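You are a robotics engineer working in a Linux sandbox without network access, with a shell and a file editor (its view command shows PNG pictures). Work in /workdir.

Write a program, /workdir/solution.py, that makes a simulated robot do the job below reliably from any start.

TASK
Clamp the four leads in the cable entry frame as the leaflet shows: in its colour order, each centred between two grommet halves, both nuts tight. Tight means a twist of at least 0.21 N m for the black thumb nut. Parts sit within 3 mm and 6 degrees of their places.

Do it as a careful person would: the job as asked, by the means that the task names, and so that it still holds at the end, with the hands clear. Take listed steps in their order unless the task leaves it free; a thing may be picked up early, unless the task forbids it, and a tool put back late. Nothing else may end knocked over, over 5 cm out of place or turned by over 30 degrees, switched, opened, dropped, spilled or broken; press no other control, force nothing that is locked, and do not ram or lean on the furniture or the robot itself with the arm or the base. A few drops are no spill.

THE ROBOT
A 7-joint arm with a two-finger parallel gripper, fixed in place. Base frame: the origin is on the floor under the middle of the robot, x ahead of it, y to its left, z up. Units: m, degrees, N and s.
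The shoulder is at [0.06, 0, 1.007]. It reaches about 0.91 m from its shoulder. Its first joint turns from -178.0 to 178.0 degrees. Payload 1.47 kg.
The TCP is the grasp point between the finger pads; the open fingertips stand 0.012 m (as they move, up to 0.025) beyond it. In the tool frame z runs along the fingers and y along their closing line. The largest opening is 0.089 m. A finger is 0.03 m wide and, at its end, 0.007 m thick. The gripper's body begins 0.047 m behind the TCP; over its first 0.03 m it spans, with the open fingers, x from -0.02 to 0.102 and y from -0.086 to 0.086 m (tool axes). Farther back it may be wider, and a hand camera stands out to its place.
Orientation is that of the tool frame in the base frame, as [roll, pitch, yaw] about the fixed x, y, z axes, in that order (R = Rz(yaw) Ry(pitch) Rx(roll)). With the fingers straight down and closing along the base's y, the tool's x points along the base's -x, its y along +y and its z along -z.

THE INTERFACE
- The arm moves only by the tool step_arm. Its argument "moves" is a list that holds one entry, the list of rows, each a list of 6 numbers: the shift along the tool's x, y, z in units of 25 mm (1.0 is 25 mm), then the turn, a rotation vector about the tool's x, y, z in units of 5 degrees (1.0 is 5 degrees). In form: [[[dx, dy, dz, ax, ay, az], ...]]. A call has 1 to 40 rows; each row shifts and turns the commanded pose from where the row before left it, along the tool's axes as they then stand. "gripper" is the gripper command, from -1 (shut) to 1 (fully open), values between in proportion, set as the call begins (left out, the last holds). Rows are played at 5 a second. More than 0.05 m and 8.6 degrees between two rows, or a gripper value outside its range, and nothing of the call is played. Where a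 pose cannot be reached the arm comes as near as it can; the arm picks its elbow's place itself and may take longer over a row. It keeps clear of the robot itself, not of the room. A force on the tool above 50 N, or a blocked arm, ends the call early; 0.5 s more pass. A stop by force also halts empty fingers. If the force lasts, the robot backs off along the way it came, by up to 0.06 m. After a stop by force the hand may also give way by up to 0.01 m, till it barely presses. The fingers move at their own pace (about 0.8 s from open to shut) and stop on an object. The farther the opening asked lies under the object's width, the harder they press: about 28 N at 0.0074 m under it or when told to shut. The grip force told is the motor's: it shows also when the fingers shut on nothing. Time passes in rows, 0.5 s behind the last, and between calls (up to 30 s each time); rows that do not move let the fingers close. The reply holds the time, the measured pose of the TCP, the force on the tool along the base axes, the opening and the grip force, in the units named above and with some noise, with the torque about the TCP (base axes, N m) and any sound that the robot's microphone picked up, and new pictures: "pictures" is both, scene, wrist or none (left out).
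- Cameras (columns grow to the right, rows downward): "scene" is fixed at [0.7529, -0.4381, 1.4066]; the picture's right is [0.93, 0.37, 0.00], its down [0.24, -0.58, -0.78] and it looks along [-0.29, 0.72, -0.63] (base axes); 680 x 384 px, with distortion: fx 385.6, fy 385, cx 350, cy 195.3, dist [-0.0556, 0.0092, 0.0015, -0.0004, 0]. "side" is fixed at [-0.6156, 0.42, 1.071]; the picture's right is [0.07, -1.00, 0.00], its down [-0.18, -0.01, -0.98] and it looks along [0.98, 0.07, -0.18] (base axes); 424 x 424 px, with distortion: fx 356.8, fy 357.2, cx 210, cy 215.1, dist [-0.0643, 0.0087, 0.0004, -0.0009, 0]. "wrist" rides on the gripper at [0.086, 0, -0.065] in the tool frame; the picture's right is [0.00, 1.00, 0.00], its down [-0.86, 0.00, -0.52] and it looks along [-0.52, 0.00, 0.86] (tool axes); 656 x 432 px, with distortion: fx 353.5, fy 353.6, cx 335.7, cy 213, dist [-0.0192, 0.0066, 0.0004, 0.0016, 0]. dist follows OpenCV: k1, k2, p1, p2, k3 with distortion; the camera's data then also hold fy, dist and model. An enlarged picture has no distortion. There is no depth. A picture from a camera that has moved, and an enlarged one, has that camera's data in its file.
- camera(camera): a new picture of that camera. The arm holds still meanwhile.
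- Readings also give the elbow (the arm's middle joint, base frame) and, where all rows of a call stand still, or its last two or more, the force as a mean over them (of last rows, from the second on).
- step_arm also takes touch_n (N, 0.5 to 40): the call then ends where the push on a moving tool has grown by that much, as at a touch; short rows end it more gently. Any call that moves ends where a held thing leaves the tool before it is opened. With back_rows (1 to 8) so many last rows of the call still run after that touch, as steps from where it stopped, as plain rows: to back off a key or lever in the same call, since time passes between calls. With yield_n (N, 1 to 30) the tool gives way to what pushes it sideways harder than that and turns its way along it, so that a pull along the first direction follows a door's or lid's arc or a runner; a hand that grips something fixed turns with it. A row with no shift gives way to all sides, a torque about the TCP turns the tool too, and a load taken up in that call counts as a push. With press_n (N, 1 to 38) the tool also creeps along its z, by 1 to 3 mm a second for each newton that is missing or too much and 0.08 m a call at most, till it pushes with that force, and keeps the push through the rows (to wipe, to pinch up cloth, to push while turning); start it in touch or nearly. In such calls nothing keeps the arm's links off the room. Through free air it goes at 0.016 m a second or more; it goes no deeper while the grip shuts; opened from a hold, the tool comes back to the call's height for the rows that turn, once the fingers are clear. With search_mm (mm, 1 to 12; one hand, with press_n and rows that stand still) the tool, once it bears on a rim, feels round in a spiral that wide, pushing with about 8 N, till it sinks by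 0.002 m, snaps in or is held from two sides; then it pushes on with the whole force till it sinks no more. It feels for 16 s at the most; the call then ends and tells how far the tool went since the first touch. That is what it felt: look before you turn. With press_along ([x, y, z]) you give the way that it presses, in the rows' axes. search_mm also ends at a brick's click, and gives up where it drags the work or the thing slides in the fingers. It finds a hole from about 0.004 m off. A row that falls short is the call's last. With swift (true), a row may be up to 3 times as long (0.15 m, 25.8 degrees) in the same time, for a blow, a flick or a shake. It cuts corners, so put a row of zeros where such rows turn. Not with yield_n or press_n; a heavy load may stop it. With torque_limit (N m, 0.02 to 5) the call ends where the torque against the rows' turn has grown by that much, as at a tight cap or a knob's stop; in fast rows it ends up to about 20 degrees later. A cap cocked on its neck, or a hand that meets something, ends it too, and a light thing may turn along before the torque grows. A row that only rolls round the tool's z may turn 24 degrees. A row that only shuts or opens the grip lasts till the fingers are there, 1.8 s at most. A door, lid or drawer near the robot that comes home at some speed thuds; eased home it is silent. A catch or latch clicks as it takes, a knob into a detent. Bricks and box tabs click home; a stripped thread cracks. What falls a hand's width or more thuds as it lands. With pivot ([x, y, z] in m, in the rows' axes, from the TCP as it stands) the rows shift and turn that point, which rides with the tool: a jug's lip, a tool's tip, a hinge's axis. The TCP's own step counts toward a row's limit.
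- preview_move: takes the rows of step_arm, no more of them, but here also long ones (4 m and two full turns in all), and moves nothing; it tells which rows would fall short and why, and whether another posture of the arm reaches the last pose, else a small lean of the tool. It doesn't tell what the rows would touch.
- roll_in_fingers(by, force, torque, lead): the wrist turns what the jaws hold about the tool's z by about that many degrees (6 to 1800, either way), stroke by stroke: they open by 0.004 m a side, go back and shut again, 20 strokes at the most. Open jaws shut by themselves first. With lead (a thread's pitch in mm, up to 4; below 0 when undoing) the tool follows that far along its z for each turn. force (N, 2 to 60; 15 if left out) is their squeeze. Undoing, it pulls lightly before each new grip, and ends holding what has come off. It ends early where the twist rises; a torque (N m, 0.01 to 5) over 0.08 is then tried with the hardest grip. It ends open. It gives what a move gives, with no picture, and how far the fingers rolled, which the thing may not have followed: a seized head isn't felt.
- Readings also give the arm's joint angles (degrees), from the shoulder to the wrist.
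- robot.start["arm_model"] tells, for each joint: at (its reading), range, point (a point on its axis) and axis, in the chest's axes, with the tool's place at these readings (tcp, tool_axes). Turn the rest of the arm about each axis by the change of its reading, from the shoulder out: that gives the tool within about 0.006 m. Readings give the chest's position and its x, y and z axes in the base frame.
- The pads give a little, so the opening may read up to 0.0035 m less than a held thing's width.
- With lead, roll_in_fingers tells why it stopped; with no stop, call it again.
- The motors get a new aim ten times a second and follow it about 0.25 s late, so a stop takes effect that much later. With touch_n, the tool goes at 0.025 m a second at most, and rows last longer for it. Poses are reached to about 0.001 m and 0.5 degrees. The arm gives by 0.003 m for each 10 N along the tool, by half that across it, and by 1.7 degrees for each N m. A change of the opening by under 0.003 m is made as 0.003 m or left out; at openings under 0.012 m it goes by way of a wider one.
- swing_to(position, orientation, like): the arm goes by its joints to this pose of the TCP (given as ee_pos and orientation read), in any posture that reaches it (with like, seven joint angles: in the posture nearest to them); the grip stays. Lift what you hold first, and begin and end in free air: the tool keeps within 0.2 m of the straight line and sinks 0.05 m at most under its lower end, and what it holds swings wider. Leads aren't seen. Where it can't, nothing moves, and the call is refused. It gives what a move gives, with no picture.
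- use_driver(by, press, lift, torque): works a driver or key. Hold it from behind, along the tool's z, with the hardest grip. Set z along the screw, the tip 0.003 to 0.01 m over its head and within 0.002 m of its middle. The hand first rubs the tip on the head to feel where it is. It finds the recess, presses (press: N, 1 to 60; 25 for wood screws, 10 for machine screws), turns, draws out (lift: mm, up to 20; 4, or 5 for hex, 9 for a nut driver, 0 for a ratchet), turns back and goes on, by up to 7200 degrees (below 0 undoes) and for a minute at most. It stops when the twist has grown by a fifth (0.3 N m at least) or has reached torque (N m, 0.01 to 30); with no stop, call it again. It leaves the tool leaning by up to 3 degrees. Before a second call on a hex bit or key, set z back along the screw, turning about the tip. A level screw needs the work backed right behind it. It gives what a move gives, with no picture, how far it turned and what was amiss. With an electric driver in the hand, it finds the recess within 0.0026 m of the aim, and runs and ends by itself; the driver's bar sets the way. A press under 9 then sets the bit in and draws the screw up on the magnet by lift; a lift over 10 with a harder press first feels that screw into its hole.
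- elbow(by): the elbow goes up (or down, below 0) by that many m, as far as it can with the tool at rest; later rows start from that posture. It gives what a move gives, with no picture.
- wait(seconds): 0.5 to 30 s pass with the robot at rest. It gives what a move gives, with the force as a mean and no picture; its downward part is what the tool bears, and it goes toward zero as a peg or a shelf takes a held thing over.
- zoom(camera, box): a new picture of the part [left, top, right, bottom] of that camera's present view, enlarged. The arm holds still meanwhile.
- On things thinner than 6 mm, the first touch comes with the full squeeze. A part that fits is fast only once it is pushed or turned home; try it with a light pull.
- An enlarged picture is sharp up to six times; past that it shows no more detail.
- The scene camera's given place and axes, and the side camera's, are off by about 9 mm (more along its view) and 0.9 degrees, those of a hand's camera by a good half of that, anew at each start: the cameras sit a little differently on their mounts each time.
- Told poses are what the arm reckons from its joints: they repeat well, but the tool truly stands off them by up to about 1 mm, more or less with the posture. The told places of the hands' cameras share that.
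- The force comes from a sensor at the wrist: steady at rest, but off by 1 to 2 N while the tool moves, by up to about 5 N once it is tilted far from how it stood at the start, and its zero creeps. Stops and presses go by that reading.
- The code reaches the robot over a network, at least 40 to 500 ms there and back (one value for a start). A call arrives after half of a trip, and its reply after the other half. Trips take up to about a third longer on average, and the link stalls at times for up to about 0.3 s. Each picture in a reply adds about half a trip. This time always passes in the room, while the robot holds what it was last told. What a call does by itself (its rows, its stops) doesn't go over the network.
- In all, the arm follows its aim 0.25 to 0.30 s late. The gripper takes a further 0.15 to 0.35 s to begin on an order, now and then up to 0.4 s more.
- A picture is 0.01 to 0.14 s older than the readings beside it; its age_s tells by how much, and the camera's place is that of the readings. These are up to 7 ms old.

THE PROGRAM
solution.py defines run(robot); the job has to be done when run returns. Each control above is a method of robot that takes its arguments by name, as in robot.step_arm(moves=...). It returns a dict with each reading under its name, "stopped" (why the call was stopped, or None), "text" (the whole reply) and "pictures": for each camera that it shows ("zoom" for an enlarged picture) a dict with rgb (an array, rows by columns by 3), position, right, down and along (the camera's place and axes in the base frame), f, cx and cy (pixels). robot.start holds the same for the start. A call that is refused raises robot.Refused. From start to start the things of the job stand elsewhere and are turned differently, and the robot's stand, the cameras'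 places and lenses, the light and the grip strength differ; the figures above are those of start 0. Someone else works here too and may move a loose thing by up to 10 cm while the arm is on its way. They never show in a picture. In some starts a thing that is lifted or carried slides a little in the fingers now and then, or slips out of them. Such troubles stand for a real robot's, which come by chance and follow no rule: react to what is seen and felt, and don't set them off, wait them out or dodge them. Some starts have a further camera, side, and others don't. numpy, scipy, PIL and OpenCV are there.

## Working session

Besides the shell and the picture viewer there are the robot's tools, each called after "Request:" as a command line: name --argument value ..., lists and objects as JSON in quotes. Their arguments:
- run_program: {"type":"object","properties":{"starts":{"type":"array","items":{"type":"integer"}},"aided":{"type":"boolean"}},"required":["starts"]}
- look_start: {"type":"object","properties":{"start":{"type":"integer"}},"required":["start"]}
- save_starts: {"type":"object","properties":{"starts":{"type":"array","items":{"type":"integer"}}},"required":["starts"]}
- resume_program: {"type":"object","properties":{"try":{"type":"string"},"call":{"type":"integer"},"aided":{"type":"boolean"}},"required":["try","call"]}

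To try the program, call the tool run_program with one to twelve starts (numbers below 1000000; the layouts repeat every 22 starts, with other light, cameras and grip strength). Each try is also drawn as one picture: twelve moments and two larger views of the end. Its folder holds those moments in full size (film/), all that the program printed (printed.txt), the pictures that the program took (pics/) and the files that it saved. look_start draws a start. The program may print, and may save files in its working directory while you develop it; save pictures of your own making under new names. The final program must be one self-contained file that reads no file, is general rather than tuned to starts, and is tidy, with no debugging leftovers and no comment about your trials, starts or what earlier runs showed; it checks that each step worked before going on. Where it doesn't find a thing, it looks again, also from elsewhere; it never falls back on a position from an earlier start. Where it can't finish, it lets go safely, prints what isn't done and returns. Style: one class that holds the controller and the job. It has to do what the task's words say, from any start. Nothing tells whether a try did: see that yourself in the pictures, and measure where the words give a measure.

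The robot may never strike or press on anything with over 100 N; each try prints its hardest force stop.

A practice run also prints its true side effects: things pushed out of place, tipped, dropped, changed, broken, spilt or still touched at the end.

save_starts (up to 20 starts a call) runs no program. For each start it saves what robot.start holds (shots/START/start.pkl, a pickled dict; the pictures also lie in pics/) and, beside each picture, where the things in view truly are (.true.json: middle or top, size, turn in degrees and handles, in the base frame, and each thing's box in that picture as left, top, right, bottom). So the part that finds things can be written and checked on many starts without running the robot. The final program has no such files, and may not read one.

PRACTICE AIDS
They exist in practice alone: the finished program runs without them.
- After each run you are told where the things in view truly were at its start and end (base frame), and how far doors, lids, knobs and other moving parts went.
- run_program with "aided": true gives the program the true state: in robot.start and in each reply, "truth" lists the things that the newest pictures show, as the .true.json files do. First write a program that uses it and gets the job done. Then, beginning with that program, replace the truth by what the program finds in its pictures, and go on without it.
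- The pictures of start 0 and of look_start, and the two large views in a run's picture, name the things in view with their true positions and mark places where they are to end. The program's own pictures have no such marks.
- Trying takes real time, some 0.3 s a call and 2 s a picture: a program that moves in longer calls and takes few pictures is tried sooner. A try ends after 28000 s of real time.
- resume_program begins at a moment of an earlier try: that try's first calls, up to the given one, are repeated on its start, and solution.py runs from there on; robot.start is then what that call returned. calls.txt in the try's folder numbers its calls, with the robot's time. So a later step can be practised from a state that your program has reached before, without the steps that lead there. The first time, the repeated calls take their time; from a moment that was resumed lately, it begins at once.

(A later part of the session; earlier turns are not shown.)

Request:
run_program --starts '[110,112,114,116,118,119,120,121,123,128,129,130]'

```text
start 110: the program ran to its end; ended at 501 s after 354 calls; force stops 0; side effects: none; picture: runs/044_start110/film.png
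truly, at the start (base frame, m): 
truly, at the end (base frame, m): 
ABORT
fitted 4 tight 0 calls 354 t 501.3 real 491 cpu 50 troubles 12

start 112: the program ran to its end; ended at 1636 s after 875 calls; force stops 0; side effects: none; picture: runs/044_start112/film.png
truly, at the start (base frame, m): 
truly, at the end (base frame, m): cable entry frame middle [0.492, 0.3, 0.782], turned 68.0 degrees; orange sample lead middle [0.466, 0.233, 0.777], turned -113.0 degrees; blue grommet half middle [0.465, 0.233, 0.769], turned -113.0 degrees; blue grommet half middle [0.502, 0.322, 0.787], turned 68.0 degrees; yellow sample lead middle [0.484, 0.277, 0.777], turned -113.0 degrees; black grommet half middle [0.484, 0.277, 0.769], turned 67.0 degrees; black grommet half middle [0.52, 0.366, 0.787], turned 68.0 degrees; green sample lead middle [0.502, 0.322, 0.777], turned -112.0 degrees; blue grommet half middle [0.501, 0.322, 0.769], turned 68.0 degrees; blue grommet half middle [0.465, 0.233, 0.787], turned 68.0 degrees; white sample lead middle [0.52, 0.367, 0.777], turned -113.0 degrees; black grommet half middle [0.52, 0.366, 0.769], turned -113.0 degrees; black grommet half middle [0.483, 0.277, 0.787], turned 68.0 degrees; clamp bar middle [0.493, 0.3, 0.802], turned -112.0 degrees; brass washer middle [0.454, 0.206, 0.81], turned 168.0 degrees; black thumb nut middle [0.454, 0.206, 0.818], turned 86.0 degrees
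Done.
fitted 17 tight 3 calls 875 t 1635.9 real 1685 cpu 106 troubles 3

start 114: the program ran to its end; ended at 2570 s after 1743 calls; force stops 0; side effects: none; picture: runs/044_start114/film.png
truly, at the start (base frame, m): 
truly, at the end (base frame, m): cable entry frame middle [0.47, 0.472, 0.782], turned 58.0 degrees; orange sample lead middle [0.431, 0.411, 0.777], turned -122.0 degrees; blue grommet half middle [0.483, 0.492, 0.769], turned -123.0 degrees; blue grommet half middle [0.482, 0.492, 0.787], turned 58.0 degrees; yellow sample lead middle [0.456, 0.452, 0.777], turned -122.0 degrees; black grommet half middle [0.457, 0.452, 0.769], turned -122.0 degrees; black grommet half middle [0.508, 0.533, 0.787], turned 58.0 degrees; green sample lead middle [0.482, 0.492, 0.777], turned -123.0 degrees; blue grommet half middle [0.432, 0.411, 0.769], turned -122.0 degrees; blue grommet half middle [0.431, 0.411, 0.787], turned 58.0 degrees; white sample lead middle [0.508, 0.533, 0.777], turned -122.0 degrees; black grommet half middle [0.509, 0.533, 0.769], turned -122.0 degrees; black grommet half middle [0.457, 0.452, 0.787], turned 58.0 degrees; clamp bar middle [0.47, 0.472, 0.802], turned 58.0 degrees; brass washer middle [0.701, 0.286, 0.747], turned -144.0 degrees; brass washer middle [0.416, 0.387, 0.81], turned 32.0 degrees
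ABORT
fitted 14 tight 0 calls 1743 t 2569.5 real 2113 cpu 441 troubles 12

start 116: the program ran to its end; ended at 1637 s after 878 calls; force stops 0; side effects: none; picture: runs/044_start116/film.png
truly, at the start (base frame, m): cable entry frame middle [0.327, 0.493, 0.782], turned 68.0 degrees; orange sample lead middle [0.131, 0.605, 0.765], turned -45.0 degrees; blue grommet half middle [0.236, 0.324, 0.749], turned 174.0 degrees; blue grommet half middle [0.588, 0.11, 0.749], turned -57.0 degrees; yellow sample lead middle [0.166, 0.569, 0.763], turned -45.0 degrees; black grommet half middle [0.42, 0.144, 0.749], turned -24.0 degrees; black grommet half middle [0.484, 0.021, 0.749], turned -77.0 degrees; green sample lead middle [0.058, 0.779, 0.751], turned -40.0 degrees; blue grommet half middle [0.68, 0.029, 0.749], turned -176.0 degrees; blue grommet half middle [0.441, 0.338, 0.749], turned -67.0 degrees; white sample lead middle [0.095, 0.64, 0.763], turned -45.0 degrees; black grommet half middle [0.569, -0.055, 0.749], turned 100.0 degrees; black grommet half middle [0.307, 0.221, 0.749], turned -71.0 degrees; clamp bar middle [0.537, 0.358, 0.756], turned -46.0 degrees; brass washer middle [0.507, 0.281, 0.756], turned -137.0 degrees; brass washer middle [0.548, 0.263, 0.747], turned -141.0 degrees
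truly, at the end (base frame, m): cable entry frame middle [0.327, 0.493, 0.782], turned 68.0 degrees; orange sample lead middle [0.3, 0.426, 0.777], turned -112.0 degrees; blue grommet half middle [0.3, 0.426, 0.769], turned -112.0 degrees; blue grommet half middle [0.336, 0.515, 0.787], turned 68.0 degrees; yellow sample lead middle [0.318, 0.471, 0.777], turned -112.0 degrees; black grommet half middle [0.318, 0.471, 0.769], turned -112.0 degrees; black grommet half middle [0.353, 0.56, 0.787], turned 68.0 degrees; green sample lead middle [0.335, 0.516, 0.777], turned -112.0 degrees; blue grommet half middle [0.336, 0.516, 0.769], turned -112.0 degrees; blue grommet half middle [0.3, 0.426, 0.787], turned 68.0 degrees; white sample lead middle [0.352, 0.561, 0.777], turned -111.0 degrees; black grommet half middle [0.353, 0.56, 0.769], turned 69.0 degrees; black grommet half middle [0.318, 0.471, 0.787], turned 69.0 degrees; clamp bar middle [0.328, 0.493, 0.802], turned -112.0 degrees; brass washer middle [0.29, 0.399, 0.81], turned -125.0 degrees; brass washer middle [0.364, 0.587, 0.81], turned 76.0 degrees
Done.
fitted 17 tight 3 calls 878 t 1636.3 real 1679 cpu 99 troubles 2

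start 118: the program ran to its end; ended at 1840 s after 1046 calls; force stops 0; side effects: none; picture: runs/044_start118/film.png
truly, at the start (base frame, m): 
truly, at the end (base frame, m): cable entry frame middle [0.46, -0.044, 0.782], turned 179.0 degrees; orange sample lead middle [0.532, -0.045, 0.777], turned 179.0 degrees; blue grommet half middle [0.532, -0.045, 0.769], turned 179.0 degrees; blue grommet half middle [0.436, -0.043, 0.787], turned 0.0 degrees; yellow sample lead middle [0.484, -0.043, 0.777], turned 0.0 degrees; black grommet half middle [0.388, -0.043, 0.769], turned 179.0 degrees; black grommet half middle [0.388, -0.043, 0.787], turned 0.0 degrees; green sample lead middle [0.436, -0.043, 0.777], turned 180.0 degrees; blue grommet half middle [0.436, -0.043, 0.769], turned 0.0 degrees; blue grommet half middle [0.532, -0.044, 0.787], turned -1.0 degrees; white sample lead middle [0.388, -0.042, 0.777], turned 179.0 degrees; black grommet half middle [0.484, -0.044, 0.769], turned 0.0 degrees; black grommet half middle [0.484, -0.044, 0.787], turned -1.0 degrees; clamp bar middle [0.46, -0.043, 0.802], turned 180.0 degrees; brass washer middle [0.561, -0.044, 0.81], turned -39.0 degrees; black thumb nut middle [0.561, -0.045, 0.818], turned -54.0 degrees
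Done.
fitted 17 tight 3 calls 1046 t 1839.3 real 1820 cpu 106 troubles 1

start 119: the program ran to its end; ended at 1490 s after 858 calls; force stops 0; side effects: none; picture: runs/044_start119/film.png
truly, at the start (base frame, m): 
truly, at the end (base frame, m): cable entry frame middle [0.402, 0.369, 0.782], turned -139.0 degrees; orange sample lead middle [0.457, 0.416, 0.777], turned 41.0 degrees; blue grommet half middle [0.456, 0.416, 0.769], turned -139.0 degrees; blue grommet half middle [0.384, 0.353, 0.787], turned 41.0 degrees; yellow sample lead middle [0.42, 0.385, 0.777], turned -139.0 degrees; black grommet half middle [0.42, 0.385, 0.769], turned 41.0 degrees; black grommet half middle [0.348, 0.322, 0.787], turned 41.0 degrees; green sample lead middle [0.384, 0.354, 0.777], turned 41.0 degrees; blue grommet half middle [0.384, 0.354, 0.769], turned -139.0 degrees; blue grommet half middle [0.457, 0.416, 0.787], turned 41.0 degrees; white sample lead middle [0.348, 0.322, 0.777], turned 42.0 degrees; black grommet half middle [0.348, 0.322, 0.769], turned 42.0 degrees; black grommet half middle [0.42, 0.385, 0.787], turned 41.0 degrees; clamp bar middle [0.403, 0.369, 0.802], turned 41.0 degrees; black thumb nut middle [0.478, 0.435, 0.818], turned 157.0 degrees; black thumb nut middle [0.326, 0.303, 0.818], turned -82.0 degrees
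Done.
fitted 17 tight 3 calls 858 t 1489.6 real 1540 cpu 93 troubles 0

start 120: the program ran to its end; ended at 1725 s after 803 calls; force stops 0; side effects: none; picture: runs/044_start120/film.png
truly, at the start (base frame, m): 
truly, at the end (base frame, m): cable entry frame middle [0.346, 0.401, 0.782], turned -128.0 degrees; orange sample lead middle [0.39, 0.458, 0.777], turned 52.0 degrees; blue grommet half middle [0.39, 0.458, 0.769], turned -128.0 degrees; blue grommet half middle [0.331, 0.382, 0.787], turned 52.0 degrees; yellow sample lead middle [0.36, 0.421, 0.777], turned -128.0 degrees; black grommet half middle [0.36, 0.421, 0.769], turned 52.0 degrees; black grommet half middle [0.301, 0.345, 0.787], turned 52.0 degrees; green sample lead middle [0.33, 0.382, 0.777], turned -128.0 degrees; blue grommet half middle [0.331, 0.382, 0.769], turned -128.0 degrees; blue grommet half middle [0.39, 0.458, 0.787], turned 52.0 degrees; white sample lead middle [0.302, 0.345, 0.777], turned 52.0 degrees; black grommet half middle [0.301, 0.345, 0.769], turned -128.0 degrees; black grommet half middle [0.36, 0.42, 0.787], turned 52.0 degrees; clamp bar middle [0.346, 0.402, 0.802], turned -128.0 degrees; brass washer middle [0.407, 0.481, 0.81], turned -15.0 degrees; brass washer middle [0.284, 0.322, 0.81], turned 139.0 degrees
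Done.
fitted 17 tight 3 calls 803 t 1723.9 real 1667 cpu 93 troubles 0

start 121: the program ran to its end; ended at 1500 s after 806 calls; force stops 0; side effects: none; picture: runs/044_start121/film.png
truly, at the start (base frame, m): cable entry frame middle [0.5, 0.084, 0.782], turned -40.0 degrees; orange sample lead middle [0.47, 0.285, 0.765], turned -90.0 degrees; blue grommet half middle [0.744, -0.289, 0.749], turned 72.0 degrees; blue grommet half middle [0.343, -0.368, 0.749], turned -80.0 degrees; yellow sample lead middle [0.47, 0.235, 0.763], turned -90.0 degrees; black grommet half middle [0.471, -0.078, 0.749], turned -163.0 degrees; black grommet half middle [0.457, -0.452, 0.749], turned -128.0 degrees; green sample lead middle [0.47, 0.385, 0.765], turned -90.0 degrees; blue grommet half middle [0.385, -0.187, 0.749], turned 65.0 degrees; blue grommet half middle [0.319, -0.262, 0.749], turned -70.0 degrees; white sample lead middle [0.47, 0.335, 0.763], turned -90.0 degrees; black grommet half middle [0.339, -0.081, 0.749], turned -38.0 degrees; black grommet half middle [0.298, -0.171, 0.749], turned -114.0 degrees; clamp bar middle [0.59, -0.22, 0.759], turned -111.0 degrees; brass washer middle [0.504, -0.223, 0.752], turned 174.0 degrees; brass washer middle [0.506, -0.265, 0.756], turned 174.0 degrees
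truly, at the end (base frame, m): cable entry frame middle [0.499, 0.084, 0.782], turned -39.0 degrees; orange sample lead middle [0.444, 0.129, 0.777], turned -39.0 degrees; blue grommet half middle [0.518, 0.068, 0.769], turned -39.0 degrees; blue grommet half middle [0.518, 0.069, 0.787], turned -39.0 degrees; yellow sample lead middle [0.481, 0.098, 0.777], turned -40.0 degrees; black grommet half middle [0.481, 0.099, 0.769], turned 140.0 degrees; black grommet half middle [0.555, 0.038, 0.787], turned -39.0 degrees; green sample lead middle [0.518, 0.069, 0.777], turned -39.0 degrees; blue grommet half middle [0.444, 0.129, 0.769], turned -39.0 degrees; blue grommet half middle [0.444, 0.13, 0.787], turned -39.0 degrees; white sample lead middle [0.555, 0.039, 0.777], turned -39.0 degrees; black grommet half middle [0.555, 0.038, 0.769], turned 141.0 degrees; black grommet half middle [0.481, 0.099, 0.787], turned -39.0 degrees; clamp bar middle [0.5, 0.085, 0.802], turned 141.0 degrees; brass washer middle [0.422, 0.148, 0.81], turned -46.0 degrees; brass washer middle [0.577, 0.02, 0.81], turned -127.0 degrees
Done.
fitted 17 tight 3 calls 806 t 1499.5 real 1701 cpu 99 troubles 0

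start 123: the program ran to its end; ended at 1565 s after 887 calls; force stops 0; side effects: none; picture: runs/044_start123/film.png
truly, at the start (base frame, m): 
truly, at the end (base frame, m): cable entry frame middle [0.398, 0.278, 0.782], turned -50.0 degrees; orange sample lead middle [0.353, 0.334, 0.777], turned -50.0 degrees; blue grommet half middle [0.353, 0.334, 0.769], turned -50.0 degrees; blue grommet half middle [0.413, 0.26, 0.787], turned -51.0 degrees; yellow sample lead middle [0.383, 0.297, 0.777], turned -50.0 degrees; black grommet half middle [0.383, 0.297, 0.769], turned -50.0 degrees; black grommet half middle [0.445, 0.223, 0.787], turned -50.0 degrees; green sample lead middle [0.414, 0.26, 0.777], turned -51.0 degrees; blue grommet half middle [0.414, 0.26, 0.769], turned -51.0 degrees; blue grommet half middle [0.352, 0.334, 0.787], turned 130.0 degrees; white sample lead middle [0.443, 0.222, 0.777], turned -51.0 degrees; black grommet half middle [0.445, 0.223, 0.769], turned -51.0 degrees; black grommet half middle [0.383, 0.297, 0.787], turned 130.0 degrees; clamp bar middle [0.398, 0.278, 0.802], turned 129.0 degrees; brass washer middle [0.335, 0.356, 0.81], turned -13.0 degrees; black thumb nut middle [0.334, 0.356, 0.818], turned 116.0 degrees
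Done.
fitted 17 tight 3 calls 887 t 1565.3 real 1691 cpu 103 troubles 1

start 128: the program ran to its end; ended at 1566 s after 761 calls; force stops 0; side effects: none; picture: runs/044_start128/film.png
truly, at the start (base frame, m): cable entry frame middle [0.53, -0.02, 0.782], turned -2.0 degrees; orange sample lead middle [0.546, 0.185, 0.761], turned 90.0 degrees; blue grommet half middle [0.309, -0.03, 0.749], turned 177.0 degrees; blue grommet half middle [0.391, -0.463, 0.749], turned -125.0 degrees; yellow sample lead middle [0.475, 0.096, 0.748], turned -80.0 degrees; black grommet half middle [0.39, -0.163, 0.749], turned 30.0 degrees; black grommet half middle [0.324, -0.469, 0.749], turned -115.0 degrees; green sample lead middle [0.492, 0.344, 0.75], turned -73.0 degrees; blue grommet half middle [0.341, -0.286, 0.749], turned -171.0 degrees; blue grommet half middle [0.415, -0.326, 0.749], turned -76.0 degrees; white sample lead middle [0.474, 0.262, 0.763], turned 96.0 degrees; black grommet half middle [0.516, -0.256, 0.749], turned 5.0 degrees; black grommet half middle [0.509, -0.172, 0.749], turned -105.0 degrees; clamp bar middle [0.616, -0.26, 0.749], turned -87.0 degrees; brass washer middle [0.507, -0.31, 0.756], turned 180.0 degrees; brass washer middle [0.552, -0.386, 0.747], turned -157.0 degrees
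truly, at the end (base frame, m): cable entry frame middle [0.53, -0.02, 0.782], turned -2.0 degrees; orange sample lead middle [0.458, -0.018, 0.777], turned 177.0 degrees; blue grommet half middle [0.458, -0.018, 0.769], turned 177.0 degrees; blue grommet half middle [0.554, -0.021, 0.787], turned -2.0 degrees; yellow sample lead middle [0.506, -0.019, 0.777], turned 178.0 degrees; black grommet half middle [0.506, -0.019, 0.769], turned -2.0 degrees; black grommet half middle [0.602, -0.023, 0.787], turned -2.0 degrees; green sample lead middle [0.554, -0.021, 0.777], turned -2.0 degrees; blue grommet half middle [0.554, -0.021, 0.769], turned 178.0 degrees; blue grommet half middle [0.458, -0.017, 0.787], turned -2.0 degrees; white sample lead middle [0.602, -0.023, 0.777], turned 178.0 degrees; black grommet half middle [0.602, -0.023, 0.769], turned -2.0 degrees; black grommet half middle [0.506, -0.019, 0.787], turned -2.0 degrees; clamp bar middle [0.53, -0.02, 0.802], turned 178.0 degrees; brass washer middle [0.429, -0.016, 0.81], turned -30.0 degrees; brass washer middle [0.63, -0.023, 0.81], turned 168.0 degrees
Done.
fitted 17 tight 3 calls 761 t 1565.8 real 1566 cpu 91 troubles 0

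start 129: the program ran to its end; ended at 1347 s after 906 calls; force stops 0; side effects: none; picture: runs/044_start129/film.png
truly, at the start (base frame, m): 
truly, at the end (base frame, m): cable entry frame middle [0.489, 0.09, 0.782], turned 2.0 degrees; orange sample lead middle [0.417, 0.087, 0.777], turned 2.0 degrees; blue grommet half middle [0.417, 0.088, 0.769], turned 2.0 degrees; blue grommet half middle [0.513, 0.091, 0.787], turned 2.0 degrees; yellow sample lead middle [0.466, 0.089, 0.777], turned 2.0 degrees; black grommet half middle [0.466, 0.089, 0.769], turned -178.0 degrees; black grommet half middle [0.561, 0.093, 0.787], turned 3.0 degrees; green sample lead middle [0.514, 0.092, 0.777], turned -178.0 degrees; blue grommet half middle [0.514, 0.092, 0.769], turned -178.0 degrees; blue grommet half middle [0.418, 0.088, 0.787], turned 2.0 degrees; white sample lead middle [0.562, 0.093, 0.777], turned 2.0 degrees; black grommet half middle [0.562, 0.093, 0.769], turned -178.0 degrees; black grommet half middle [0.465, 0.09, 0.787], turned 3.0 degrees; clamp bar middle [0.387, -0.073, 0.746], turned -140.0 degrees; brass washer middle [0.519, -0.164, 0.752], turned -170.0 degrees; brass washer middle [0.507, -0.215, 0.756], turned 180.0 degrees
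ABORT
fitted 11 tight 0 calls 906 t 1346.5 real 1200 cpu 176 troubles 10

start 130: the program ran to its end; ended at 2028 s after 977 calls; force stops 0; side effects: none; picture: runs/044_start130/film.png
truly, at the start (base frame, m): 
truly, at the end (base frame, m): cable entry frame middle [0.375, 0.415, 0.782], turned -43.0 degrees; orange sample lead middle [0.322, 0.463, 0.777], turned -43.0 degrees; blue grommet half middle [0.393, 0.398, 0.769], turned -43.0 degrees; blue grommet half middle [0.393, 0.398, 0.787], turned 137.0 degrees; yellow sample lead middle [0.357, 0.43, 0.777], turned -43.0 degrees; black grommet half middle [0.358, 0.431, 0.769], turned 137.0 degrees; black grommet half middle [0.428, 0.366, 0.787], turned -43.0 degrees; green sample lead middle [0.393, 0.398, 0.777], turned 137.0 degrees; blue grommet half middle [0.323, 0.464, 0.769], turned 137.0 degrees; blue grommet half middle [0.322, 0.464, 0.787], turned 137.0 degrees; white sample lead middle [0.428, 0.365, 0.777], turned -43.0 degrees; black grommet half middle [0.428, 0.366, 0.769], turned -43.0 degrees; black grommet half middle [0.357, 0.431, 0.787], turned 138.0 degrees; clamp bar middle [0.376, 0.415, 0.802], turned -43.0 degrees; brass washer middle [0.301, 0.484, 0.81], turned 45.0 degrees; black thumb nut middle [0.449, 0.346, 0.818], turned 47.0 degrees
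Done.
fitted 17 tight 3 calls 973 t 2027.8 real 1916 cpu 189 troubles 6
```

```bash
cd /workdir; awk '/SEAT 3/{p=1} p' runs/044_start110/log.txt | cut -c1-150 | head -40; tail -12 runs/044_start110/log.txt | cut -c1-200
```

```text
c213 t306 SEAT 3 black half 0.39 0.06 -0.11 -0.01 0.01 0.02
c220 t314 refit 2 rack r65 a73 z-2.3 t0 g1.35 d 1.53 0.02 -0.38 0.07 0.02 -0.14
c220 t314 refit 2 orange lead r64 a71 z24.3 t0 g1.58 d 1.05 0.18 0.44 0.08 -0.08 -0.01
c220 t314 plan orange lead 0.1s lean 0/0 extra 12 cost 3 pinch 0 at [  0.  60. -11.]
c229 t329 picked d 0.07 -0.36 0.01 -0.01 0.01 -0.02 gap 20.4
c233 t333 load lead 0.45 0.07 -0.05 0.38 -0.17 0.07 s0.63 w0.52 gap 20.4
c233 t333 frame d -0.83 -0.61 -0.19 -0.12 0.07 -0.08 z -0.19 s0.65 w0.63
c236 t338 load lead 0.48 -0.00 -0.74 0.19 0.33 -0.06 s0.63 w0.52 gap 20.4
c236 t338 frame d -0.12 -0.21 0.07 -0.04 0.03 0.02 z -0.12 s0.67 w0.66
c241 t346 release at [-72.1   0.6  38.5] F [ 0.  -0.2  0.2] M [ 46.  -2. -13.]
c245 t351 frame d 0.13 0.12 -0.15 -0.03 -0.02 0.01 z -0.27 s0.68 w0.67
c245 t351 refit 1 orange lead r57 a44 z34.5 t1 g1.70 d -1.14 0.22 -2.43 0.22 0.91 -0.22
c245 t351 SEAT 4 orange lead -0.18 1.02 -2.26 0.96 0.00 -0.22
c252 t361 refit 2 rack r65 a73 z-2.6 t0 g1.40 d 0.27 0.43 -0.37 -0.05 -0.05 0.04
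c252 t361 refit 2 yellow lead r62 a67 z21.7 t0 g1.55 d 1.16 0.14 0.13 -0.30 0.31 -0.08
c252 t361 plan yellow lead 0.1s lean 0/0 extra 12 cost 3 pinch 0 at [  0.  60. -11.]
c261 t376 picked d -0.22 -0.34 0.01 -0.01 0.01 -0.01 gap 15.6
c265 t380 load lead 0.80 0.33 -1.32 -0.19 0.32 0.22 s0.65 w0.49 gap 15.6
c265 t380 frame d -0.02 0.18 0.07 0.07 0.04 0.01 z -0.21 s0.64 w0.63
c268 t385 load lead 0.39 -0.04 -0.54 -0.19 0.20 -0.14 s0.65 w0.50 gap 15.6
c268 t385 frame d -0.00 -0.36 0.31 -0.04 -0.01 -0.03 z 0.10 s0.70 w0.70
c270 t389 release at [-24.    0.1  37.8] F [ 0.2 -0.1  0.5] M [ 30.  13. -15.]
c274 t393 frame d 0.06 0.14 -0.02 -0.03 -0.00 0.03 z 0.08 s0.71 w0.70
c274 t393 refit 1 yellow lead r61 a47 z35.6 t1 g1.67 d -1.38 0.30 -1.57 0.13 0.52 -0.36
c274 t393 SEAT 5 yellow lead -0.10 1.27 -1.54 0.57 -0.00 -0.39
c274 t393 !centre
c287 t412 release at [-24.6  -1.   37.1] F [-0.9 -0.5 -0.1] M [ 14. -20.  13.]
c291 t416 frame d 0.06 0.07 -0.15 0.00 0.01 -0.01 z -0.08 s0.70 w0.69
c291 t416 refit 1 yellow lead r61 a47 z35.4 t1 g1.67 d -1.02 0.45 -1.74 0.16 0.60 0.57
c291 t416 SEAT 5 yellow lead -0.44 -0.03 -1.53 0.55 -0.00 -0.39
c298 t423 refit 2 rack r65 a73 z-2.5 t0 g1.46 d -1.07 -0.82 0.10 0.01 0.02 0.06
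c298 t423 refit 2 green lead r76 a83 z12.2 t2 g1.57 d 0.62 -0.35 1.63 0.26 0.17 -0.04
c298 t423 !plan green lead 0.1s lean 30/32 extra 12 cost 101 pinch 0 at [  0.  -67.6   3. ]
c307 t441 picked d -1.01 1.14 -0.01 0.00 0.00 0.03 gap 20.8
c311 t446 load lead 0.75 0.08 -1.14 -0.01 -0.39 0.01 s0.70 w0.44 gap 20.8
c311 t446 !TROUBLE see_frame the frame is not where it was
c311 t446 !recover 2
c312 t448 review 2
c318 t455 find_frame d -0.65 0.59 0.15 0.04 -0.08 0.04
c318 t455 refit 2 orange lead r57 a44 z31.4 t4 g1.58 d 0.15 -3.10 -5.64 -1.00 -4.12 2.67
c342 t490 !recover 9
c345 t493 review 9
c345 t493 !TROUBLE travel no free way to the place
c345 t493 !recover 10
c348 t496 review 10
c348 t496 !TROUBLE travel no free way to the place
c348 t496 !recover 11
c351 t498 !survey 11
c351 t498 !TROUBLE travel no free way to the place
c351 t498 !recover 12
c354 t501 review 12
c354 t501 !TROUBLE travel no free way to the place
```

```bash
cd /workdir && grep -E '!|SEAT' runs/044_start129/log.txt | awk '/SEAT 10/{p=1} p' | cut -c1-160 | head -50
```

```text
c566 t862 SEAT 10 blue half 0.16 -0.18 -0.29 0.17 -0.27 0.15
c650 t984 SEAT 11 black half 0.13 -0.03 -0.67 -0.16 -0.13 0.61
c663 t1000 !lay_ready
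c663 t1000 !drag
c663 t1000 !TROUBLE drag no way to take the bar
c663 t1000 !recover 2
c678 t1020 !lay_ready
c678 t1020 !drag
c678 t1020 !TROUBLE drag no way to take the bar
c678 t1020 !recover 3
c681 t1024 !survey 3
c714 t1061 !found [] missing []
c726 t1087 !lay_ready
c726 t1087 !drag
c726 t1087 !TROUBLE drag no way to take the bar
c726 t1087 !recover 4
c741 t1110 !lay_ready
c741 t1110 !drag
c741 t1110 !TROUBLE drag no way to take the bar
c741 t1110 !recover 5
c756 t1132 !lay_ready
c756 t1132 !drag
c756 t1132 !TROUBLE drag no way to take the bar
c756 t1132 !recover 6
c771 t1152 !lay_ready
c771 t1152 !drag
c771 t1152 !TROUBLE drag no way to take the bar
c771 t1152 !recover 7
c774 t1156 !survey 7
c807 t1195 !found [] missing []
c819 t1222 !lay_ready
c819 t1222 !drag
c819 t1222 !TROUBLE drag no way to take the bar
c819 t1222 !recover 8
c834 t1246 SEAT 10 blue half -0.04 -0.09 0.74 0.06 -0.41 0.29
c834 t1246 !recover 9
c849 t1267 !lay_ready
c849 t1267 !drag
c849 t1267 !TROUBLE drag no way to take the bar
c849 t1267 !recover 10
c864 t1288 !lay_ready
c864 t1288 !drag
c864 t1288 !TROUBLE drag no way to take the bar
c864 t1288 !recover 11
c867 t1293 !survey 11
c900 t1330 !found [] missing []
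```

```bash
cd /workdir; ls; wc -l src/*.py; ls runs | tail -30
```

```text
__pycache__
build.py
dev.py
dv.py
dw.py
ed.py
exp.py
geo_old.py
hooks.py
lg
mont.py
pics
py
runs
shots
sol_trace.py
solution.py
src
start0
t_a.py
t_cal.py
t_cal2.py
t_cal3.py
t_cal4.py
t_drop.py
t_find.py
t_frame.py
t_frame2.py
t_h.py
t_l.py
t_leaf.py
t_lv.py
t_ly.py
t_mc.py
t_mc2.py
t_mc3.py
t_mc4.py
t_parts.py
t_parts2.py
t_plan.py
t_rs.py
t_st.py
t_top.py
t_up.py
tmp
tracer.py
  286 src/geo.py
   44 src/hand.py
  855 src/job.py
   51 src/kin.py
   84 src/models.py
  154 src/plan.py
  457 src/vision.py
 1931 total
042_start66
042_start67
042_start68
042_start69
042_start70
042_start71
043_start100
043_start102
043_start103
043_start104
043_start105
043_start109
043_start89
043_start91
043_start93
043_start95
043_start96
043_start98
044_start110
044_start112
044_start114
044_start116
044_start118
044_start119
044_start120
044_start121
044_start123
044_start128
044_start129
044_start130
```

```bash
cd /workdir; cat src/plan.py
```

```text
# ---------------------------------------------------------------- holds and seats

LEANS = (0, 8, -8, 16, -16, 24, -24, 32, -32, 40, -40, 48, -48, 56, -56)


def grips(thing):
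    """Where the jaws can close on a thing, in its own axes and mm.

    Each grip is the closing axis, the middle of the grip, the depths to which the fingertips may bite (the best
    first), and whether the thing can be fitted from it."""
    if thing.role == "half":
        bites = (14, 11, 7.5) if thing.T[2, 2] > -0.5 else (11, 9, 7.5)
        return [(s * axis, (0, 0, 0), bites, axis is Y) for axis in (Y, X, Z) for s in SIDES]
    if thing.role == "lead":
        bites = thing.form.high[0] / MM + np.array([11, 6, 4])
        return [(s * X, (0, y, 0), bites, abs(y) > 50 and s * y < 0) for y in (60, -60, 0) for s in SIDES]
    if thing.role == "bar":
        return [(s * axis, (x, 0, 0), (11, 9, 6), axis is Y and 25 < -s * x < 45)
                for x in (28, -28, 40, -40, 0, 14, -14, 55, -55, 70, -70) for axis in (Y, Z) for s in SIDES]
    around = [spin(Z, a) for a in range(0, 360, 15)]
    return [(R @ Y, R @ X * aside, (9, 6, 4, 2.5) if thing.role == "washer" else (14, 11, 9, 7), True)
            for R in around for aside in (0, 7, -7)]


def holds(thing, corners=(1,)):
    """The poses of the tool against the thing in which it may be picked up.

    A leaning finger takes the thing near its lower corner (1), in its middle (0) or near its upper corner (-1)."""
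    R = thing.T[:3, :3]
    for closing, middle, bites, fits in grips(thing):
        if abs(R[2] @ closing) > 0.4:
            continue
        up = max((s * a for a in (X, Y, Z) for s in SIDES if abs(a @ closing) < 1e-6), key=lambda a: R[2] @ a)
        between = [s.corners for s in thing.form.solids
                   if abs((s.middle - np.multiply(middle, MM)) @ np.cross(closing, up)) < s.radius + 16 * MM]
        width = np.ptp(np.vstack(between) @ closing)
        off_middle = 0.2 * abs(middle[0]) if thing.role in ("bar", "lead") else 5 * np.linalg.norm(middle)
        fingers = jaws(width).solids[0].corners
        for lean, corner in itertools.product(LEANS, corners):
            along = spin(closing, lean) @ -up
            axes = np.column_stack([np.cross(closing, along), closing, along])
            anchor = np.array([-corner * np.clip(lean / 2, -9, 9) * MM, 0, fingertip(width)])
            G = pose(np.multiply(middle, MM) - axes @ anchor, axes)
            slack = (thing.form.corners @ up).max() - (carry(G, fingers) @ up).min()
            for rank, bite in enumerate(np.add(bites, (1 - corner) * 9 * abs(np.sin(np.radians(lean))))):
                cost = abs(lean) + angle(R @ along, -Z) + 10 * rank + off_middle + 30 * abs(R[2] @ closing)
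                if bite > 3 or abs(lean) < 30:
                    yield Record(pose=pose((slack - bite * MM) * up) @ G, width=width, fits=fits, cost=cost,
                                 pinch=bite < 3)


def fingerings(thing):
    """The gaps and poses of the tool at which a fingertip rests on top of the thing, the most upright first."""
    top = carry(thing.T, thing.form.corners)[:, 2].max()
    spots = thing.T[:3, 3] + np.vstack([(0, 0, 0), circle(6 * MM, (0, 0, 0), 6)])
    ends = [(0, 0), (0, 12), (0, -12)] + [(s * lean, -s * 12) for lean in (16, 32, 48) for s in SIDES]
    for (lean, x), spot, y, yaw in itertools.product(ends, spots, (0, 16, -16, 40, -40), range(0, 360, 15)):
        gap, axes = 2 * abs(y) * MM, fingers_down(yaw) @ spin(Y, lean)
        T = pose(spot - axes @ (x * MM, (y + 4.5 * np.sign(y)) * MM, fingertip(gap)), axes)
        yield gap, lifted(T, top - lowest([(jaws(gap), T)]))


def seats(order):
    """The leaflet's steps: what goes where on the frame.

    A part has to go in straight from `entry` above its seat. It is aimed `press` deeper than where it is let go,
    which is `lift` above its seat, and stops at a push of `touch` N. It can slide at its seat by `play`, and counts
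    as sitting there when it is seen within the `leeway` (mm and degrees)."""
    def seat(name, x, z, entry, touch, press=0.0, lift=0.0, turn=LEVEL, play=(0, 0, 0), leeway=(2.5, 4.5)):
        return Record(name=name, pose=pose((x * MM, 0, z * MM)) @ turn, entry=entry * MM, touch=touch,
                      press=press * MM, lift=lift * MM, play=np.multiply(play, MM), leeway=np.multiply(leeway, (MM, 1)))

    lanes, stud = list(zip(SLOTS, order)), STUD_TOP - POST_TOP
    return ([seat(half, x, RAIL_TOP + 9, POST_TOP - RAIL_TOP, 9, press=1.5) for x, (_, half) in lanes]
            + [seat(lead, x, RAIL_TOP + 17, 9, 3, lift=0.8, play=(0, 25, 0)) for x, (lead, _) in lanes]
            + [seat(half, x, POST_TOP - 9, 18, 9, press=1.5, turn=OVER) for x, (_, half) in lanes]
            + [seat("bar", 0, POST_TOP + 6, stud, 4, lift=0.8, leeway=(3.5, 12))]
            + [seat("washer", x, POST_TOP + 13.25, stud - 12, 3, lift=8, leeway=(2.5, 8)) for x in STUDS]
            + [seat("nut", x, POST_TOP + 23.4, stud - 14, 5, press=2, lift=7.4, play=(0, 0, 7.4), leeway=(2.5, 8))
               for x in STUDS])


def rests_on(upper, lower):
    """Whether a part at one seat is in the way of the other seat."""
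    x, _, z = upper.pose[:3, 3] - lower.pose[:3, 3]
    return z > MM and (abs(x) < MM or "bar" in (upper.name, lower.name))


def alike(role, T):
    """The poses that look the same as T for a thing of this role."""
    return [T @ turned(Z, a) for a in range(0, 360, 15 if role in ("washer", "nut") else 180)]


def lined_up(role, T, target):
    """The pose that looks the same as the target and is the least turn away from T."""
    if role in ("washer", "nut", "lead"):
        axis = Y if role == "lead" else Z
        own, wanted = T[:3, :3] @ axis, target[:3, :3] @ axis
        if role != "nut" and own @ wanted < 0:
            wanted = -wanted
        return pose(target[:3, 3], spin(np.cross(own, wanted), angle(own, wanted)) @ T[:3, :3])
    return min(alike(role, target), key=lambda U: apart(T, U)[1])


def levelled(R):
    """The axes turned the least way till one of them is upright."""
    up = max((s * axis for axis in R.T for s in SIDES), key=lambda axis: axis[2])
    return spin(np.cross(up, Z), angle(up, Z)) @ R


def turnings(thing, seat):
    """The axes with which a thing may be put down to get nearer to the way up that its seat asks, the best first.

    The last choice is to leave it the way up that it is."""
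    R = levelled(thing.T[:3, :3])
    top = R[:, 2] * np.sign(seat.pose[2, 2])
    if thing.role in ("lead", "washer") or top[2] > 0.5 or thing.role == "bar" and top[2] < -0.5:
        return [[R]]
    if top[2] < -0.5:
        return [[spin(R[:, 1], 90 * s) @ R for s in SIDES], [R]]
    tops = [top, -top] if thing.role == "bar" else [top]
    return [[spin(np.cross(top, Z), degrees) @ R for top in tops] for degrees in (90, 70, 50, 38, 0)]


def seated(thing, seat, frame):
    """The pose against the frame that a thing has at this seat, slid as near to where it is seen as it can be."""
    seen = inverse(frame) @ thing.T
    return lined_up(thing.role, seen, pose(np.clip((seen - seat.pose)[:3, 3], -seat.play, seat.play)) @ seat.pose)


def sits(thing, seat, frame, slack=1):
    return np.all(apart(frame @ seated(thing, seat, frame), thing.T) < slack * seat.leeway)


def off_centre(lead):
    return abs(lead.on_frame[1, 3])


def arm_clearance(chain, joints, bodies):
    """The least distance from the forearm and the wrist to the bodies."""
    points = forward(chain, joints)[1]
    line = np.linspace(points[3], points[5], 8)
    return min((distance(carry(inverse(T), line), form.solids).min() for form, T in bodies), default=1) - 60 * MM


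def way_in(T):
    """The direction, as near to straight up as the jaws allow, in which the open hand leaves the pose."""
    return unit(Z - T[2, 1] * T[:3, 1])


def backed(T, by):
    return pose(by * way_in(T)) @ T
```

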